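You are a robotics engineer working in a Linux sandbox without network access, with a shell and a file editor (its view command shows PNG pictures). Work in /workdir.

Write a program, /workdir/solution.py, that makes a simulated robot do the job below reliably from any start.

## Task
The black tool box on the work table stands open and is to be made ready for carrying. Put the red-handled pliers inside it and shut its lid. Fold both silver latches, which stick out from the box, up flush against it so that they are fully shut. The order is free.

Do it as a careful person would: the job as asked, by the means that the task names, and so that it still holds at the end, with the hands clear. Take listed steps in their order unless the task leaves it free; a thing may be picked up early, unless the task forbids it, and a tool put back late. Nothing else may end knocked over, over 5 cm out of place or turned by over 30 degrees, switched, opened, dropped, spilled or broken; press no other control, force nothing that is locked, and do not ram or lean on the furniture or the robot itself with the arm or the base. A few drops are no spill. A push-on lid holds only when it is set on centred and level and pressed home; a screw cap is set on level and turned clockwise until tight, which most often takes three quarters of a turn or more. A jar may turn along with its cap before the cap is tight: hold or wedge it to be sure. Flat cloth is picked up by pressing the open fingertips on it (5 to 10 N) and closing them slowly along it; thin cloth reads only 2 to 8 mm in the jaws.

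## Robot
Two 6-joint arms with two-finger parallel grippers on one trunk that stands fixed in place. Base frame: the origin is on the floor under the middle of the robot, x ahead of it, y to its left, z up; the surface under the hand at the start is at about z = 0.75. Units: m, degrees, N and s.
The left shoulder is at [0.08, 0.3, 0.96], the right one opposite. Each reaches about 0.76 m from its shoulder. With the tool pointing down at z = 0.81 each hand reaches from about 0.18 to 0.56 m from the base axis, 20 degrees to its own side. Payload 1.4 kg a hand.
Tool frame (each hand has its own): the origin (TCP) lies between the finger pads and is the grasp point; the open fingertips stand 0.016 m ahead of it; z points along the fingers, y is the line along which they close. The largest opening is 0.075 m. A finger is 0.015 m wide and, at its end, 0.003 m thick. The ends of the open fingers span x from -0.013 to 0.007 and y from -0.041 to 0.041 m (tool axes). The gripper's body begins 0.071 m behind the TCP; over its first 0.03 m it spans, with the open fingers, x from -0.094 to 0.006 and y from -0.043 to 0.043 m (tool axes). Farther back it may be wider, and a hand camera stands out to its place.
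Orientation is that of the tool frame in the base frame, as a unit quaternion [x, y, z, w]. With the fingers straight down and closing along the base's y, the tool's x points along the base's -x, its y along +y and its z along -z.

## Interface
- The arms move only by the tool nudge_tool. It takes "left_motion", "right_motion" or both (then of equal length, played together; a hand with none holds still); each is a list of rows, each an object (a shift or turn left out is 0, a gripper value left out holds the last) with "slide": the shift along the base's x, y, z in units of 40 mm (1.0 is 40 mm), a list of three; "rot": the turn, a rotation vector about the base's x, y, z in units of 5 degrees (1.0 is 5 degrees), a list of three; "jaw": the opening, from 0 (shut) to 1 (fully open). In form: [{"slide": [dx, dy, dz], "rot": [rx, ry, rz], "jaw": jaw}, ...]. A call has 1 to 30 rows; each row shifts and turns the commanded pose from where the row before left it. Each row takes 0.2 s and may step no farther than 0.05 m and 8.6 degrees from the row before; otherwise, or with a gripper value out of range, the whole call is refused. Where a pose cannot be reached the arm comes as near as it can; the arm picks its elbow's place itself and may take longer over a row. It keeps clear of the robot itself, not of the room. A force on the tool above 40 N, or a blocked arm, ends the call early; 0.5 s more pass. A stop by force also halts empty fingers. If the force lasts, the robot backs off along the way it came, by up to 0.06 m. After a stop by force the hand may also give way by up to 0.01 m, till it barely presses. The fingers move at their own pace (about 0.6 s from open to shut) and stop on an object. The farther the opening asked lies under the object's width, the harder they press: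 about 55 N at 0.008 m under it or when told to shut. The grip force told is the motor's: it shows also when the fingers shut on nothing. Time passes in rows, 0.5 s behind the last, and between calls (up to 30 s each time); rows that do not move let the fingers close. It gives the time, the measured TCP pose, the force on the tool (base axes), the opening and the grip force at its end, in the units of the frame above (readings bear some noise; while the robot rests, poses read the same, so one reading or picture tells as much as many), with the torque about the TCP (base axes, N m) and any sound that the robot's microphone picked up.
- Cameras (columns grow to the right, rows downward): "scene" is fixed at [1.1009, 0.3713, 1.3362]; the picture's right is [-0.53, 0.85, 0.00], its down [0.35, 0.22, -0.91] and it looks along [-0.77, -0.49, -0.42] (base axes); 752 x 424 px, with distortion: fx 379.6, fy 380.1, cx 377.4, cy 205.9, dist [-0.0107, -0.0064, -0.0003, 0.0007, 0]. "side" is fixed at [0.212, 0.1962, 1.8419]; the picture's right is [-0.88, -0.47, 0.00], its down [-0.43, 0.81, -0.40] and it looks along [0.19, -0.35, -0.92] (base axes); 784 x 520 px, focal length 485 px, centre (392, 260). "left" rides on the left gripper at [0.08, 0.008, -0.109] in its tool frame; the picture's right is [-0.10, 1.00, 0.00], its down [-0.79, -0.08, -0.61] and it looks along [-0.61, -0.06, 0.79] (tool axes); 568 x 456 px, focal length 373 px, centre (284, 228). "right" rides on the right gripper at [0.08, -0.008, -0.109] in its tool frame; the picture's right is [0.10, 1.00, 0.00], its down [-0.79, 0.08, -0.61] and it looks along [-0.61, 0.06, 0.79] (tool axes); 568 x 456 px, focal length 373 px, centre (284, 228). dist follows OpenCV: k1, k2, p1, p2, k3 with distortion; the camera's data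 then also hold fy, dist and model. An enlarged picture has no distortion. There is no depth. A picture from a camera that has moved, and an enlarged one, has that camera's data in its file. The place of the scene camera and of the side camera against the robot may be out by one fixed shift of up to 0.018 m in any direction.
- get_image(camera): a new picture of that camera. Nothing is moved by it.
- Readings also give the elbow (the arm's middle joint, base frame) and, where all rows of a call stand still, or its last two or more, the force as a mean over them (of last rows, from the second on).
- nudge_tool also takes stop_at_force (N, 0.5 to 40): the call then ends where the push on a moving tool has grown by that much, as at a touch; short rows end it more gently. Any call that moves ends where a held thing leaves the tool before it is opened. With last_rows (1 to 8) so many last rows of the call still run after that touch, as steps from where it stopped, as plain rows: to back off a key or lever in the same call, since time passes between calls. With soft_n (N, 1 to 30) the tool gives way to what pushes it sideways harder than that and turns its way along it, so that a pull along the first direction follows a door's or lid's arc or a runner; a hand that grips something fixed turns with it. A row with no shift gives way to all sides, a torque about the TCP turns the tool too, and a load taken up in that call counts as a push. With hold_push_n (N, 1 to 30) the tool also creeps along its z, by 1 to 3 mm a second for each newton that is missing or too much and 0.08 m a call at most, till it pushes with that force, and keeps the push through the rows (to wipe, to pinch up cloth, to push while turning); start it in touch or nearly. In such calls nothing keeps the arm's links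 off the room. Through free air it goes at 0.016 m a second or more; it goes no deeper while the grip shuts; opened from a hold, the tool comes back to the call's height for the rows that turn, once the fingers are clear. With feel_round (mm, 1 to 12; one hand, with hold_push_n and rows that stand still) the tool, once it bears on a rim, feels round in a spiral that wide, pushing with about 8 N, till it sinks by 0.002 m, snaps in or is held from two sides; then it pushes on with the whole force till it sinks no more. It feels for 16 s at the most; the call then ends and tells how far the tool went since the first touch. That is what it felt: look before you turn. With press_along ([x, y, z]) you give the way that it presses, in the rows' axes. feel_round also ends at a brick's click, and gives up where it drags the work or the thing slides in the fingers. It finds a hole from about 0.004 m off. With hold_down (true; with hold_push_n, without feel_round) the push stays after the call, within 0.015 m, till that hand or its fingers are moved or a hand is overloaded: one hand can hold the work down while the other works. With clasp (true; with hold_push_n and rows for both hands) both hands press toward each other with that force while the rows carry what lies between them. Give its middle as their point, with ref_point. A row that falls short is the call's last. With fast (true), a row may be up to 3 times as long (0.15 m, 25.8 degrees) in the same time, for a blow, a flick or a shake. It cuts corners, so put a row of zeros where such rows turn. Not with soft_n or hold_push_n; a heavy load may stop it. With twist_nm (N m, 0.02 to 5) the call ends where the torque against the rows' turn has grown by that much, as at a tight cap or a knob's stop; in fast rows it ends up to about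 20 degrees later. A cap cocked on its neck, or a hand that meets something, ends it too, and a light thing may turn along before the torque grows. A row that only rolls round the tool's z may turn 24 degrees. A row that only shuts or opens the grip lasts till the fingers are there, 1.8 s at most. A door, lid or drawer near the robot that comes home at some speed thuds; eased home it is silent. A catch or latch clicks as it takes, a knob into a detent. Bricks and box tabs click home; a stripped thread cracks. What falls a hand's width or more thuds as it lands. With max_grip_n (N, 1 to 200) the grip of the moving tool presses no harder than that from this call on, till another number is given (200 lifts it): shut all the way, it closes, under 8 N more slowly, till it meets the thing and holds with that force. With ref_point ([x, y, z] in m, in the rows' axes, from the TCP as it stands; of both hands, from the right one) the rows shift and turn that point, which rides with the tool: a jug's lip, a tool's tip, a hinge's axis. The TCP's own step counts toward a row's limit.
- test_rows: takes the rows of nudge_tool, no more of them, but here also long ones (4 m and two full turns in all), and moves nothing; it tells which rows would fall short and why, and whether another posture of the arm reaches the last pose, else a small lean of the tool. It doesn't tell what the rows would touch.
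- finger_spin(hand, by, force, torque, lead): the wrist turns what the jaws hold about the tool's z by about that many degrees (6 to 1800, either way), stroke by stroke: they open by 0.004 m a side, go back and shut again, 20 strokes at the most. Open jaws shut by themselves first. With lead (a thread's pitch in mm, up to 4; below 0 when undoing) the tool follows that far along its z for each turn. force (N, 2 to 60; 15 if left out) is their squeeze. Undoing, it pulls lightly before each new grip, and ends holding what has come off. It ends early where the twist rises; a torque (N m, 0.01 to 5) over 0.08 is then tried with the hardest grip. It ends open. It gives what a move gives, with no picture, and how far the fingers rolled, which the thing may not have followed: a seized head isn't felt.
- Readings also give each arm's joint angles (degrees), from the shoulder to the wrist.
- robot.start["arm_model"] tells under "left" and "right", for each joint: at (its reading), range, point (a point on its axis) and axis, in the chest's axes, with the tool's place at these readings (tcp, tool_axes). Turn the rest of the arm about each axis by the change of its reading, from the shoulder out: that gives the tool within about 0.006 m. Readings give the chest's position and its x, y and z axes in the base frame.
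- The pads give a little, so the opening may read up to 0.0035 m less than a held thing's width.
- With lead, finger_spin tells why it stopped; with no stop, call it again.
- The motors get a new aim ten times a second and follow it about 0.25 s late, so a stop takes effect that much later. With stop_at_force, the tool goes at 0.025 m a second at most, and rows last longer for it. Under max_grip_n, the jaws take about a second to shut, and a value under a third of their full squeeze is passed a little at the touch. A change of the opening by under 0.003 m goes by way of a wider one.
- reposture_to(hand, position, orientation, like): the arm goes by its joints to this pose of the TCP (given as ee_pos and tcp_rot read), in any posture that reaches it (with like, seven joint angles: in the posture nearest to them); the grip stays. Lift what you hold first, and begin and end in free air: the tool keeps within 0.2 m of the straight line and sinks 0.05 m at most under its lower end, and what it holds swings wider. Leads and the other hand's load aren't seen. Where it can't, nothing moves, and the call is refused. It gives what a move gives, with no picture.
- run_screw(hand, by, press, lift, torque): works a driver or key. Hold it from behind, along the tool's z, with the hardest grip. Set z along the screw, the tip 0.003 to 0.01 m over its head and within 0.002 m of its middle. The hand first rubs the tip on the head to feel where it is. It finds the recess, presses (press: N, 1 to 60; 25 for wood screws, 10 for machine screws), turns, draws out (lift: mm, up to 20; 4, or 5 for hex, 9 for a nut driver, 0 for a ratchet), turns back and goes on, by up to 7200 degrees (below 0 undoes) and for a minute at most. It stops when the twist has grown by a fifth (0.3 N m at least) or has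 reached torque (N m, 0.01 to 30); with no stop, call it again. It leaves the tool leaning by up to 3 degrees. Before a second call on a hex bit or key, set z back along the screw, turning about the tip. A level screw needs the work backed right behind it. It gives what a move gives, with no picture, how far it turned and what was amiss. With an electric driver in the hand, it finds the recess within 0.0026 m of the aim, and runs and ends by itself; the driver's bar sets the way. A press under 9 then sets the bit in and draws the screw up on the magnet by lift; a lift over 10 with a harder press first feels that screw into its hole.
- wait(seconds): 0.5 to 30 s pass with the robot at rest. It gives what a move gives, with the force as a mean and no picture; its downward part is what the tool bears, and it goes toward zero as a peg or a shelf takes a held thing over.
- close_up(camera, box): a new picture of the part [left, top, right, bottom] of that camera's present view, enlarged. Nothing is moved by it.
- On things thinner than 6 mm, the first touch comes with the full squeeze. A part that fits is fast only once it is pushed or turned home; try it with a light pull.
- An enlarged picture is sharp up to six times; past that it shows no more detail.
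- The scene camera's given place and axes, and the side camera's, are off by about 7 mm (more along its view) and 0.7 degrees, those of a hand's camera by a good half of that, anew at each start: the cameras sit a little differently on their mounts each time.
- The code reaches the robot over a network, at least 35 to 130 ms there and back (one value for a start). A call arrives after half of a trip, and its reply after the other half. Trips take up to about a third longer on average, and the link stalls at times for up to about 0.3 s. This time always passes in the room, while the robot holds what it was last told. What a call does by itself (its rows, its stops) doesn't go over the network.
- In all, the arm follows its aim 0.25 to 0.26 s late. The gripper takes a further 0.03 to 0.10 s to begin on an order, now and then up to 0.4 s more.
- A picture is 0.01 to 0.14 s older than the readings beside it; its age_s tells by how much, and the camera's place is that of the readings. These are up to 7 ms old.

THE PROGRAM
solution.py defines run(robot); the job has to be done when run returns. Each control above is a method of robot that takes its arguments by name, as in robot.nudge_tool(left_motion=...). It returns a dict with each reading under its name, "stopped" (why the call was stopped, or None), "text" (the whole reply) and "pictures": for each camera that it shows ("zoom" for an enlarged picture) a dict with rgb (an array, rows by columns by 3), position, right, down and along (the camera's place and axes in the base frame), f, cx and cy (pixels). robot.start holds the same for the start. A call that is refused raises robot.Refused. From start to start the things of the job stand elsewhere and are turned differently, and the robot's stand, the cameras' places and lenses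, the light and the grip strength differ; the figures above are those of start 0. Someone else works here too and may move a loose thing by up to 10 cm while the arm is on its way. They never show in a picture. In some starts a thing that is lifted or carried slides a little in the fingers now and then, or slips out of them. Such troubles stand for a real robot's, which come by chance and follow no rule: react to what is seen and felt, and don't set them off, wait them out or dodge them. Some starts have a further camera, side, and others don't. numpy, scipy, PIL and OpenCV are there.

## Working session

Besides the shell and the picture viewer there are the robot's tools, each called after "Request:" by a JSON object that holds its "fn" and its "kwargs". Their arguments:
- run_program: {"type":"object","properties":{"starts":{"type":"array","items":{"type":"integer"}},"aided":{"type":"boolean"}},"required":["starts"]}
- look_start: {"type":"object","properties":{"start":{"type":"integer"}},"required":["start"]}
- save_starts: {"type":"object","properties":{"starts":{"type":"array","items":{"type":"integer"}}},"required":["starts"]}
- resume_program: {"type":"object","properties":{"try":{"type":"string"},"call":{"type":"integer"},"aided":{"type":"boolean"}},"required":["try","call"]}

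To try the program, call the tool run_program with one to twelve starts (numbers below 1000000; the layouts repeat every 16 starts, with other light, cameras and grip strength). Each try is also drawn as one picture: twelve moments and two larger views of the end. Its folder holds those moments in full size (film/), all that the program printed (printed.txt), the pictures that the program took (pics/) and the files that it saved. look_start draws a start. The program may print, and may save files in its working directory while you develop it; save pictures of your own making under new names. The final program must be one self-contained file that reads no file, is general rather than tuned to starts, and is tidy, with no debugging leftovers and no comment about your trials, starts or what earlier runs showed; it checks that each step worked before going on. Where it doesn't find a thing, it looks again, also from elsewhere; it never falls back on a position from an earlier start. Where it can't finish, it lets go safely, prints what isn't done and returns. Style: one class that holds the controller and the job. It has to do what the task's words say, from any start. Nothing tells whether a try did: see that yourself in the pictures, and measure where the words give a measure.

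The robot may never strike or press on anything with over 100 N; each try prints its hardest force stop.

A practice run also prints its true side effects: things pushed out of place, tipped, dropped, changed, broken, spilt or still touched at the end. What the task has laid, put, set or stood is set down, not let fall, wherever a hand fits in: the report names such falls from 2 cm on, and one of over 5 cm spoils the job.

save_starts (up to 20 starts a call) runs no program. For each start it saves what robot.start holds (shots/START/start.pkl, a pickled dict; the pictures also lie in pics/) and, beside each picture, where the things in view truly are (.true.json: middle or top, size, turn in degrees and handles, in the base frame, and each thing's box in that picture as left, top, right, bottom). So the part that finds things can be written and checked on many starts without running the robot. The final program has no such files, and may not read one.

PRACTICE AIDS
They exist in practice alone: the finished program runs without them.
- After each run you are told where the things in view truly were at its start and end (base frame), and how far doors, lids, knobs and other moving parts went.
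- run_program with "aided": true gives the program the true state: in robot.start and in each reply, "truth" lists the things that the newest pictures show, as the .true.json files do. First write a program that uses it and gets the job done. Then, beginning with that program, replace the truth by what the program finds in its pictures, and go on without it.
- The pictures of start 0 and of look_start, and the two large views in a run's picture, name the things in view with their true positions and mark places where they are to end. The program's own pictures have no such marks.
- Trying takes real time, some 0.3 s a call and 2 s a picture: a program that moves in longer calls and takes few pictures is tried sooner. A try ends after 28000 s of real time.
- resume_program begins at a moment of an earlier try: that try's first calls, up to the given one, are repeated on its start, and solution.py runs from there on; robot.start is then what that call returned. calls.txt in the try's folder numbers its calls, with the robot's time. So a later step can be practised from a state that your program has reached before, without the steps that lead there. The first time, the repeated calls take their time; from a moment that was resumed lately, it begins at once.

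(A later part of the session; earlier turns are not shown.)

```bash
cd /workdir; ls; wc -l main.py; cat mk.sh; cat dev/log.py; sed -n 1,400p main.py
```

```text
dev
dump.py
gm.py
main.py
mk.sh
mont.py
pics
runs
shots
solution.py
start0
v
1384 main.py
#!/bin/bash
# mk.sh [True|False|expr]  -> dev solution
cd /workdir; (cat main.py; sed "s/@NOSIDE@/${1:-False}/" dev/log.py) > solution.py; python -m pyflakes main.py 2>/dev/null; python -c "import ast;ast.parse(open('solution.py').read())"


# ---- development logging
import pickle, time, traceback
NO_SIDE = @NOSIDE@
_log = open('log.txt', 'w')
def L(*a): print(*a, file=_log, flush=True)
np.set_printoptions(suppress=True, precision=3, linewidth=200)
class Dev(ToolBoxPacker):
    shots = []; depth = 0; truth = {}
    def note(self, r):
        for x in r.get('truth', []): self.truth[x['name'] if 'top' not in x else 'floor'] = x
    def tr(self):
        t = self.truth
        if not t: return ''
        return f"lid {t['tool box lid']['now']} L {t['left catch']['now']} R {t['right catch']['now']} box {t['tool box']['centre']} pl {t.get('pliers',{}).get('centre')} {t.get('pliers',{}).get('yaw')} tilt {t.get('pliers',{}).get('tilt')}"
    def play(self, side, rows, **o):
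        aim = self.aim[side]
        try: super().play(side, rows, **o)
        finally:
            r = self.reading; self.note(r); d = to_vector(inv(shift(*aim[:3, 3])) @ self.read_pose(side) @ inv(inv(shift(*aim[:3, 3])) @ aim))
            tip = (inv(self.box) @ self.tool(side) @ inv(FINGERTIP))[:3, 3]
            extra = [l for l in r['text'].split('\n') if 'heard' in l or 'reach' in l]
            L('  ' * self.depth + f"{side[0]} t{r['time_s']} n{len(rows)} tip {tip} err {np.round(d[:3]*1000)} {np.round(np.degrees(d[3:]),1)} trim {np.round(self.trim[side]*1000)} F {r[side+'_force']} w {r[side+'_grip_width']}", r['stopped'] or '', extra or '', '|', self.tr())
    def take_picture(self, camera):
        p = super().take_picture(camera)
        keep = {k: getattr(self, k) for k in ('state', 'covariance', 'angles', 'box_found', 'pliers', 'load', 'jaw', 'last_look')}
        keep['pliers'] = self.pliers and tuple(self.pliers); keep['load'] = {k: v and tuple(v) for k, v in self.load.items()}
        keep['reading'] = {k: v for k, v in self.reading.items() if k != 'pictures'}
        self.shots.append(pickle.dumps((camera, {k: v for k, v in p.items() if k not in ('rgb', 'light')}, cv2.imencode('.png', p['rgb'])[1], keep, self.truth)))
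        L('  ' * self.depth + f'picture #{len(self.shots)-1} {camera}')
        return p
    def observe(self, picture, anywhere=False):
        f = super().observe(picture, anywhere)
        L('  ' * self.depth + f"observe {picture['name']} {anywhere}", f and f"q {f['fitted'].sum()/f['expected'].sum():.2f} n {f['expected'].round()} ang {f['angles'].round(1)}", 'box', self.state[0, :3], np.degrees(self.state[0, 3:]).round(1), np.degrees(self.joint_errors(picture['name'])).round(1) if picture['name'] in SIDES else '')
        return f
    def spot_pliers(self, picture, near=None, raised=0.0):
        m = super().spot_pliers(picture, near, raised)
        L('  ' * self.depth + f"spot {picture['name']} score {m.score:.2f} shown {m.shown:.2f} at {m.middle} {np.degrees(np.arctan2(m.pose[1,0],m.pose[0,0])):.1f} spread {m.spread:.0f} raised {raised:.3f}")
        return m
    def measure_angle(self, part, pictures):
        m = super().measure_angle(part, pictures)
        L('  ' * self.depth + f"angle {PART_NAMES[part]} {m[0]} {m[1].round().astype(int).tolist()}")
        return m
    def search(self, *a, **k):
        p = super().search(*a, **k)
        L('  ' * self.depth + 'search', p and (round(float(p[0]), 2), p[1], np.degrees(self.inverse(p[1], p[2][[0, -1]])[0]).round().tolist()))
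        return p
def _wrap(name):
    inner = getattr(ToolBoxPacker, name)
    def outer(self, *a, **k):
        L('  ' * self.depth + name, [x for x in a if isinstance(x, (str, int))]); self.depth += 1
        try: return inner(self, *a, **k)
        except RuntimeError as e: L('  ' * self.depth + '!!', e); raise
        finally: self.depth -= 1
    setattr(Dev, name, outer)
for _n in 'travel back_off settle touch_down find_box sight_box find_pliers inspect_pliers pick_up seize tug lift_out aim_at_box set_down let_go stow_pliers shut_lid fold_latch check_part draw_back'.split():
    if hasattr(ToolBoxPacker, _n): _wrap(_n)
def run(robot):
    if NO_SIDE: robot.start['pictures'].pop('side', None)
    j = Dev(robot); j.note(robot.start)
    try: j.run()
    except Exception: L(traceback.format_exc()); print(traceback.format_exc()[-600:])
    pickle.dump(({k: v for k, v in robot.start.items()}, j.shots), open('shots.pkl', 'wb'))
    print('t', j.reading['time_s'], 'cpu', round(time.process_time()))
"""Puts the pliers into the tool box, eases its lid shut and folds up both latches.

The box is found by fitting a model of its edges to the pictures. Every fit also tells how far
that camera and its arm are out, so the hands are aimed by where they truly are. Each step picks
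the best of many tool paths by reach and clearance, and is checked before the next one begins.
Units are metres and degrees; joint angles and the estimator's state are in radians.
"""
from typing import NamedTuple

import cv2
import numpy as np
from numpy.linalg import inv, norm
from scipy.ndimage import map_coordinates
from scipy.optimize import minimize
from scipy.spatial.transform import Rotation

X, Y, Z = range(3)
SIDES = ("left", "right")

# The box. Its frame lies in the middle of its floor: x toward the hinge, y along it, z up.
DEPTH, LENGTH, WALL = 0.1025, 0.2, 0.003  # half depth, half length, wall
BOTTOM, RIM, LID_TOP = -0.004, 0.1185, 0.1745
HINGE = (0.108, 0.0, 0.1195)
LATCH_PIVOTS = ((-0.1085, 0.11, 0.091), (-0.1085, -0.11, 0.091))
LATCH_PLATE = ((-0.0115, -0.021, -0.002), (-0.0085, 0.021, 0.052))  # from its pivot, when shut
BODY, LID, LEFT_LATCH, RIGHT_LATCH = range(4)
PART_NAMES = ("body", "lid", "left latch", "right latch")
WIDE_OPEN = (0.0, 105.0, 100.0, 100.0)
LID_BALANCE = 58.0  # within some ten degrees of this the lid stands by itself
# The fingertips' track (x, z): down in front of a latch, in under it, up, home, and away again.
LATCH_TRACK = ((-0.2, 0.16), (-0.19, 0.05), (-0.14, 0.05), (-0.142, 0.11), (-0.137, 0.126), (-0.117, 0.123), (-0.18, 0.16))

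# The pliers. Their frame lies in the pivot, x toward the jaws; the lines (x, y) are those of the left half.
HANDLE = ((-0.125, 0.0205), (-0.105, 0.021), (-0.087, 0.021), (-0.067, 0.019), (-0.047, 0.0168), (-0.036, 0.015))
STEEL = ((-0.026, 0.0125), (-0.01, 0.007), (0.0, 0.0), (0.016, -0.006), (0.036, -0.004))
PLIERS_BALANCE = -0.052  # where they are carried
PLIERS_MIDDLE = 0.009  # above what they lie on
DANGLING = ((0, 0, -0.045), (0, 0, -0.085))  # from the tool, should they swing down in the fingers
HELD = 0.046  # the jaws' opening across both handles
PITCHES = (-30, -15, 0, 15, 30)  # of the tool along the pliers

# The robot.
TABLE = 0.75
CLUTTER = 0.09  # the hands travel higher than this above the table
OPEN, PINCH = 0.075, 0.038  # openings of the jaws
UPPER_ARM, FOREARM, FOREARM_CRANK, WRIST = 0.264, 0.2522, 0.2402, 0.074
TOOL_LENGTH, TOOL_CRANK = 0.1663, 0.044
TRUNK = (((-0.06, -0.44, 0.8), (0.17, 0.44, 0.87)), ((-0.05, -0.04, 0.87), (0.04, 0.04, 1.6)))
DOWN = np.diag([-1.0, 1.0, -1.0, 1.0])
FINGERTIP = np.array([(1, 0, 0, 0.003), (0, 1, 0, 0), (0, 0, 1, -0.016), (0, 0, 0, 1)])  # the tool, from its tips
# Balls (x, y, z, radius) in the tool's frame; a finger's y counts from its pad outward.
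FINGER_BALLS = np.array([
    (-0.005, 0.001, 0.010, 0.007), (-0.007, 0.003, -0.004, 0.011), (-0.005, 0.006, -0.022, 0.012),
    (-0.025, 0.005, -0.022, 0.011), (-0.008, 0.012, -0.044, 0.016), (-0.035, 0.012, -0.044, 0.016),
    (-0.060, 0.012, -0.050, 0.014), (-0.082, 0.012, -0.060, 0.013), (-0.008, 0.017, -0.065, 0.016),
    (-0.045, 0.017, -0.065, 0.016)])
HAND_BALLS = np.array(
    [(x, y, -0.075, 0.017) for x in (-0.008, -0.044, -0.08) for y in (-0.034, -0.011, 0.011, 0.034)]
    + [(-0.044, 0, z, 0.033) for z in (-0.1, -0.135, -0.17)] + [(-0.08, 0, -0.095, 0.02)]
    + [(x, 0, -0.12, 0.012) for x in (0.0, 0.025, 0.05)] + [(0.086, 0, -0.117, 0.025)])


def other(side):
    return "left" if side == "right" else "right"


def turn(axis, degrees):
    """Turns about a frame's own axis, as 4 x 4 matrices."""
    angle = np.radians(degrees)
    pose = np.zeros(np.shape(angle) + (4, 4)) + np.eye(4)
    i, j = (axis + 1) % 3, (axis + 2) % 3
    pose[..., i, i] = pose[..., j, j] = np.cos(angle)
    pose[..., j, i], pose[..., i, j] = np.sin(angle), -np.sin(angle)
    return pose


def shift(x=0.0, y=0.0, z=0.0):
    """Shifts, as 4 x 4 matrices."""
    offset = np.stack(np.broadcast_arrays(x, y, z), -1)
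    pose = np.zeros(offset.shape[:-1] + (4, 4)) + np.eye(4)
    pose[..., :3, 3] = offset
    return pose


def to_pose(vector):
    """The pose for a shift and a rotation vector."""
    vector = np.asarray(vector, float)
    pose = shift(vector[..., 0], vector[..., 1], vector[..., 2])
    pose[..., :3, :3] = Rotation.from_rotvec(vector[..., 3:]).as_matrix()
    return pose


def to_vector(pose):
    """The shift and the rotation vector of a pose."""
    return np.r_[pose[:3, 3], Rotation.from_matrix(pose[:3, :3]).as_rotvec()]


def place(pose, points):
    """Points (n, 3) of a frame in the frame that holds it."""
    return np.asarray(points) @ np.swapaxes(pose[..., :3, :3], -1, -2) + pose[..., None, :3, 3]


def grid(*values):
    """All combinations of the values, each as a column."""
    return [axis.reshape(-1, 1) for axis in np.meshgrid(*(np.asarray(v, float) for v in values))]


def distances(points, frame, half):
    """From points to a cuboid; below zero inside it."""
    beyond = abs((points - frame[:3, 3]) @ frame[:3, :3]) - half
    return norm(np.maximum(beyond, 0), axis=-1) + np.minimum(beyond.max(-1), 0)


def leaning(heading, tilt, lean=0.0):
    """The tool with its fingers down, tilted forward by tilt and sideways by lean."""
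    return turn(Z, heading) @ turn(X, lean) @ turn(Y, -np.asarray(tilt)) @ DOWN


def best_of(plans):
    """The plan with the highest merit, or None."""
    return max(filter(None, plans), key=lambda plan: plan[0], default=None)


class Pliers(NamedTuple):
    """Where the pliers are and how far they are spread; how well they matched, and how much of them showed."""

    pose: np.ndarray
    spread: float = 0.0
    score: float = 1.0
    shown: float = 1.0

    def points(self, half=HANDLE + STEEL):
        """Points (x, y) of the left half and their twins on the right, in the frame that holds the pliers."""
        left = np.c_[half, np.zeros(len(half))] @ turn(Z, self.spread / 2)[:3, :3]
        return place(self.pose, np.vstack([left, left * (1, -1, 1)]))

    def width(self, along):
        """Across both halves, at that place along them."""
        x, y = np.transpose(HANDLE + STEEL)
        return 2 * (np.interp(along, x, abs(y)) + abs(along) * np.tan(np.radians(self.spread / 2))) + 0.012

    def moved(self, change):
        return self._replace(pose=change @ self.pose)

    @property
    def middle(self):
        return place(self.pose, [(PLIERS_BALANCE, 0, 0)])[0]

    @property
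    def likely(self):
        return self.score > 0.56 and self.shown > 0.2


class ToolBoxPacker:
    """The controller and the job. A step that cannot go on raises RuntimeError."""

    ROWS = {"box": 0, "left arm": 1, "right arm": 2, "left": 3, "right": 4, "scene": 5, "side": 6}

    def __init__(self, robot):
        self.robot = robot
        self.reading = start = robot.start
        self.rng = np.random.default_rng(0)
        self.fixed_cameras = [name for name in ("side", "scene") if name in start["pictures"]]
        self.shoulder, self.joint_sign, self.joint_range = {}, {}, {}
        for side in SIDES:
            model = start["arm_model"][side]
            points, axes = np.array(model["point"]) + start["chest position"], np.array(model["axis"])
            self.shoulder[side] = np.r_[points[0, :2], points[1, 2]]
            self.joint_sign[side] = np.sign([axes[0, Z], 1, 1, 1, -axes[5, X], -axes[6, Z]])
            self.joint_range[side] = np.sort([self.joints_from(side, end) for end in np.transpose(model["range"])], 0)
        self.aim = {side: self.read_pose(side) for side in SIDES}
        self.trim = {side: np.zeros(3) for side in SIDES}
        self.jaw = {side: OPEN for side in SIDES}
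        self.load = {side: None for side in SIDES}  # the pliers, in the frame of the tool that holds them
        self.pliers = None  # where they were last known to lie
        self.way_up = None  # the path on which they were lifted
        self.ease = {}  # each hand's merit in setting them down, by PITCHES
        self.lenses = {side: dict(start["pictures"][side]) for side in SIDES}
        self.lens_mounts = {side: inv(self.aim[side]) @ self.given_pose(self.lenses[side]) for side in SIDES}

        # The estimator: the box's pose, each arm's joint errors and each camera's mounting error.
        self.state = np.zeros((len(self.ROWS), 6))
        self.state[0, Z] = TABLE + 0.01
        arm = np.radians([1.0, 1.0, 1.5, 2.0, 2.0, 4.0])
        hand_camera = np.r_[0.002, 0.002, 0.003, np.radians([0.4] * 3)]
        fixed_camera = np.r_[0.01, 0.01, 0.013, np.radians([0.6] * 3)]
        box = np.r_[1.0, 1.0, 0.015, np.radians([2.0, 2.0, 180.0])]
        self.covariance = np.diag(np.r_[box, arm, arm, hand_camera, hand_camera, fixed_camera, fixed_camera] ** 2)
        self.last_look = {side: self.read_joints(side) for side in SIDES}
        self.box_found = False
        self.angles = np.array(WIDE_OPEN)
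        self.build_box_model()

    # ------------------------------------------------------------------ kinematics

    def joints_from(self, side, degrees):
        """Heading, shoulder, elbow, wrist pitch, wrist swing and roll from the seven readings."""
        return np.radians(np.delete(degrees, 2) - [0, 0, 0, 0, 90, 0]) * self.joint_sign[side]

    def read_joints(self, side):
        return self.joints_from(side, self.reading[side + "_joint angles"])

    def read_pose(self, side):
        pose = shift(*self.reading[side + "_ee_pos"])
        pose[:3, :3] = Rotation.from_quat(self.reading[side + "_tcp_rot"]).as_matrix()
        return pose

    def joint_errors(self, side):
        return self.state[self.ROWS[side + " arm"]]

    def joints(self, side):
        """The joints' true angles."""
        return self.inverse(side, self.read_pose(side))[0] + self.joint_errors(side)

    def tool(self, side):
        """The tool's true pose."""
        return self.forward(side, self.joints(side))

    def links(self, side, joints):
        """The frames of the upper arm, the forearm, the wrist and the tool; z runs along each."""
        q = np.moveaxis(np.degrees(joints), -1, 0)
        crank = np.degrees(FOREARM_CRANK)
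        upper = shift(*self.shoulder[side]) @ turn(Z, q[0]) @ shift(x=0.02) @ turn(Y, q[1])
        fore = upper @ shift(z=UPPER_ARM) @ turn(Y, q[2] - crank)
        wrist = fore @ shift(z=FOREARM) @ turn(Y, q[3] + crank)
        tool = wrist @ shift(z=WRIST) @ turn(X, q[4]) @ turn(Z, q[5]) @ shift(TOOL_CRANK, 0, TOOL_LENGTH)
        return upper, fore, wrist, tool

    def forward(self, side, joints):
        return self.links(side, joints)[-1]

    def inverse(self, side, pose):
        """The joint angles for tool poses, and the degrees left to the nearest joint limit."""
        x, z = pose[..., :3, X], pose[..., :3, Z]
        centre = pose[..., :3, 3] - TOOL_LENGTH * z - TOOL_CRANK * x - self.shoulder[side]
        heading = np.arctan2(centre[..., Y], centre[..., X])
        cos, sin = np.cos(heading), np.sin(heading)
        swing = np.arcsin(np.clip(z[..., X] * sin - z[..., Y] * cos, -1, 1))
        pitch = (np.arctan2(z[..., X] * cos + z[..., Y] * sin, z[..., Z]) + 0.6) % (2 * np.pi) - 0.6
        out = np.hypot(centre[..., X], centre[..., Y]) - 0.02 - WRIST * np.sin(pitch)
        up = centre[..., Z] - WRIST * np.cos(pitch)
        bend = np.arccos(np.clip((out**2 + up**2 - UPPER_ARM**2 - FOREARM**2) / (2 * UPPER_ARM * FOREARM), -1, 1))
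        shoulder = np.arctan2(out, up) - np.arctan2(FOREARM * np.sin(bend), UPPER_ARM + FOREARM * np.cos(bend))
        elbow = bend + FOREARM_CRANK
        unrolled = np.stack([np.cos(pitch) * cos, np.cos(pitch) * sin, -np.sin(pitch)], -1)
        roll = np.arctan2((x * np.cross(z, unrolled)).sum(-1), (x * unrolled).sum(-1))
        joints = np.stack([heading, shoulder, elbow, pitch - shoulder - elbow, swing, roll], -1)
        return joints, self.joint_room(side, joints)

    def joint_room(self, side, joints):
        """Degrees to the nearest limit, by the true and by the read angles; a straight elbow is one."""
        low, high = self.joint_range[side]
        errors = self.joint_errors(side)
        room = np.minimum(joints - low - np.maximum(errors, 0), high - joints + np.minimum(errors, 0)).min(-1)
        return np.degrees(np.minimum(room, joints[..., 2] - FOREARM_CRANK - np.radians(14)))

    # ------------------------------------------------------------------ the box and the room

    def build_box_model(self):
        """Sets up the box's solids and points along its edges, each in the frame of the shut box."""
        solids, edges = [], []
        for part, closed, rim in ((BODY, BOTTOM, RIM), (LID, LID_TOP, RIM + 0.001)):
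            inner = closed + (-BOTTOM if part == BODY else -WALL)
            name = PART_NAMES[part]
            solids.append((part, "floor" if part == BODY else name, (-DEPTH, -LENGTH, closed), (DEPTH, LENGTH, inner)))
            for s in (-1, 1):
                solids.append((part, name, (s * DEPTH, -LENGTH, closed), (s * (DEPTH - WALL), LENGTH, rim)))
                solids.append((part, "lid side" if part == LID else name,
                               (-DEPTH, s * LENGTH, closed), (DEPTH, s * (LENGTH - WALL), rim)))
            for inset, far in ((0.0, closed), (WALL, inner)):
                corners = np.array([(-1, -1), (-1, 1), (1, 1), (1, -1)]) * (DEPTH - inset, LENGTH - inset)
                for a, b in zip(corners, np.roll(corners, 1, 0)):
                    edges += [(part, (*a, rim), (*b, rim)), (part, (*a, far), (*b, far)), (part, (*a, rim), (*a, far))]
        solids.append((LID, "handle", (-0.008, -0.075, LID_TOP + 0.022), (0.008, 0.075, LID_TOP + 0.038)))
        for part, pivot in zip((LEFT_LATCH, RIGHT_LATCH), LATCH_PIVOTS):
            low, high = np.add(LATCH_PLATE, pivot)
            solids.append((part, PART_NAMES[part], low, high))
            x = (low[X] + high[X]) / 2
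            corners = [(x, low[Y], low[Z]), (x, low[Y], high[Z]), (x, high[Y], high[Z]), (x, high[Y], low[Z])]
            edges += [(part, a, b) for a, b in zip(corners, corners[1:])]
        self.solid_part, self.solid_name, low, high = (np.array(column) for column in zip(*solids))
        self.solid_frame, self.solid_half = shift(*((low + high) / 2).T), abs(high - low) / 2
        starts, steps, parts, numbers = [], [], [], []
        for number, (part, a, b) in enumerate(edges):
            count = int(norm(np.subtract(b, a)) / (0.014 if part <= LID else 0.006))
            starts.append(np.linspace(a, b, 2 * count + 1)[1::2])
            steps += [np.subtract(b, a) / count] * count
            parts += [part] * count
            numbers += [number] * count
        self.edge_point, self.edge_step = np.vstack(starts), np.array(steps)
        self.edge_part, self.edge_number = np.array(parts), np.array(numbers)

    @staticmethod
    def part_pose(part, angle):
        """Where the lid or a latch stands in the box's frame when it is open by that angle."""
        pivot = np.array(HINGE if part == LID else LATCH_PIVOTS[part - LEFT_LATCH])
        return shift(*pivot) @ turn(Y, angle if part == LID else -np.asarray(angle)) @ shift(*-pivot)

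    def part_poses(self, angles):
        return np.array([np.eye(4)] + [self.part_pose(part, angles[part]) for part in range(LID, RIGHT_LATCH + 1)])

    def edges(self, angles):
        """The points on the box's edges and the step from each to the next, in the box's frame."""
        poses = self.part_poses(angles)[self.edge_part]
        points = np.einsum("nij,nj->ni", poses[:, :3, :3], self.edge_point) + poses[:, :3, 3]
        return points, np.einsum("nij,nj->ni", poses[:, :3, :3], self.edge_step)

    @staticmethod
    def box_from(vector):
        x, y, z, roll, pitch, yaw = np.moveaxis(vector, -1, 0)
        return shift(x, y, z) @ turn(Z, np.degrees(yaw)) @ turn(Y, np.degrees(pitch)) @ turn(X, np.degrees(roll))

    @property
    def box(self):
        return self.box_from(self.state[0])

    @property
    def table(self):
        """The table's height: that of the box's lower end."""
        if not self.box_found:
            return TABLE
        return place(self.box, [(0, -LENGTH, BOTTOM), (0, LENGTH, BOTTOM)])[:, Z].min()

    def solids(self, angles=None, box=None, floor=0.0):
        """The frames, half sizes and names of all that is in the way, with the table raised by floor."""
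        low, high = np.transpose(TRUNK + (((-2, -2, 0), (2, 2, self.table + floor)),), (1, 0, 2))
        frames, halves, names = shift(*((low + high) / 2).T), (high - low) / 2, np.array(["trunk", "trunk", "table"])
        if box is None and not self.box_found:
            return frames, halves, names
        parts = self.part_poses(self.angles if angles is None else angles)[self.solid_part]
        placed = (self.box if box is None else box) @ parts @ self.solid_frame
        return np.vstack([frames, placed]), np.vstack([halves, self.solid_half]), np.r_[names, self.solid_name]

    def balls(self, side, joints, jaw):
        """Balls that cover an arm: those of the fingers, the hand, the forearm and the upper arm."""
        upper, fore, wrist, tool = self.links(side, joints)
        finger = FINGER_BALLS + (0, jaw / 2, 0, 0)
        groups = (
            (tool, np.vstack([finger, finger * (1, -1, 1, 1)])),
            (tool, HAND_BALLS),
            (wrist, np.array([(0, 0, 0, 0.044), (-0.04, 0, WRIST, 0.04), (-0.068, 0, WRIST, 0.04)])),
            (fore, np.array([(-0.055 * (1 - s), 0, s * FOREARM, 0.038) for s in (0.2, 0.4, 0.6, 0.8)])),
            (upper, np.array([(0, 0, s * UPPER_ARM, 0.045) for s in (-0.15, 0, 0.2, 0.4, 0.6, 0.8, 1)])))
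        return [(place(frame, balls[:, :3]), balls[:, 3]) for frame, balls in groups]

    def arm_balls(self, side):
        centres, radii = zip(*self.balls(side, self.joints(side), self.reading[side + "_grip_width"]))
        return np.vstack(centres), np.concatenate(radii)

    def clearance(self, side, joints, jaw, solids, touch=(), load=None):
        """The least distance of the arm from the solids, from itself and from the other arm.

        The fingers and the pliers in them (load) may touch the solids named in touch.
        """
        frames, halves, names = solids
        fingers, hand, wrist, fore, upper = self.balls(side, joints, jaw)
        soft = [fingers]
        if load is not None:
            tool = self.forward(side, joints)
            points = np.concatenate([place(tool, load.points()), tool[..., None, :3, 3] + DANGLING], -2)
            soft.append((points, np.full(points.shape[-2], 0.014)))
        other_arm = self.arm_balls(other(side))
        least = np.full(joints.shape[:-1], np.inf)
        for groups, skipped in ((soft, touch), ([hand, wrist, fore], ())):
            centres = np.concatenate([group[0] for group in groups], -2)
            radii = np.concatenate([group[1] for group in groups])
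            for frame, half, name in zip(frames, halves, names):
                if name not in skipped:
                    least = np.minimum(least, (distances(centres, frame, half) - radii).min(-1))
        pairs = [(group, upper) for group in (*soft, hand)] + [(group, other_arm) for group in (*soft, hand, wrist, fore)]
        for (a, radii_a), (b, radii_b) in pairs:
            squares = (a**2).sum(-1)[..., None] + (b**2).sum(-1)[..., None, :] - 2 * a @ np.swapaxes(b, -1, -2)
            least = np.minimum(least, (np.sqrt(np.maximum(squares, 0)) - radii_a[:, None] - radii_b).min((-1, -2)))
        return least

    # ------------------------------------------------------------------ moving

    def move(self, side, poses, jaws=None, pace=0.03, **options):
        """Takes the tool through true poses in straight lines, pace metres a row at most."""
        poses = np.reshape(poses, (-1, 4, 4))
        jaws = np.broadcast_to(self.jaw[side] if jaws is None else jaws, len(poses))
        goals = shift(*self.trim[side]) @ self.forward(side, self.inverse(side, poses)[0] - self.joint_errors(side))
        rows = []
        for goal, jaw in zip(goals, jaws):
            slide = goal[:3, 3] - self.aim[side][:3, 3]
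            rotation = np.degrees(to_vector(goal @ inv(self.aim[side]))[3:])
            count = int(max(norm(slide) / pace, norm(rotation) / min(7.0, 400 * pace))) + 1
            rows += [{"slide": (slide / count / 0.04).tolist(), "rot": (rotation / count / 5).tolist(),
                      "jaw": float(np.clip(jaw / OPEN, 0, 1))}] * count
            self.aim[side], self.jaw[side] = goal, jaw
        for first in range(0, len(rows), 30):
            self.play(side, rows[first:first + 30], **options)

    def play(self, side, rows, **options):
        """Sends one call. If it ends early, the commanded pose starts anew from where the tool is."""
        try:
            self.reading = self.robot.nudge_tool(**{side + "_motion": rows}, **options)
            trouble = self.reading["stopped"] or ("out of reach" in self.reading["text"] and "a pose is out of reach")
        except self.robot.Refused as refusal:
            trouble = f"a move was refused ({refusal})"
```

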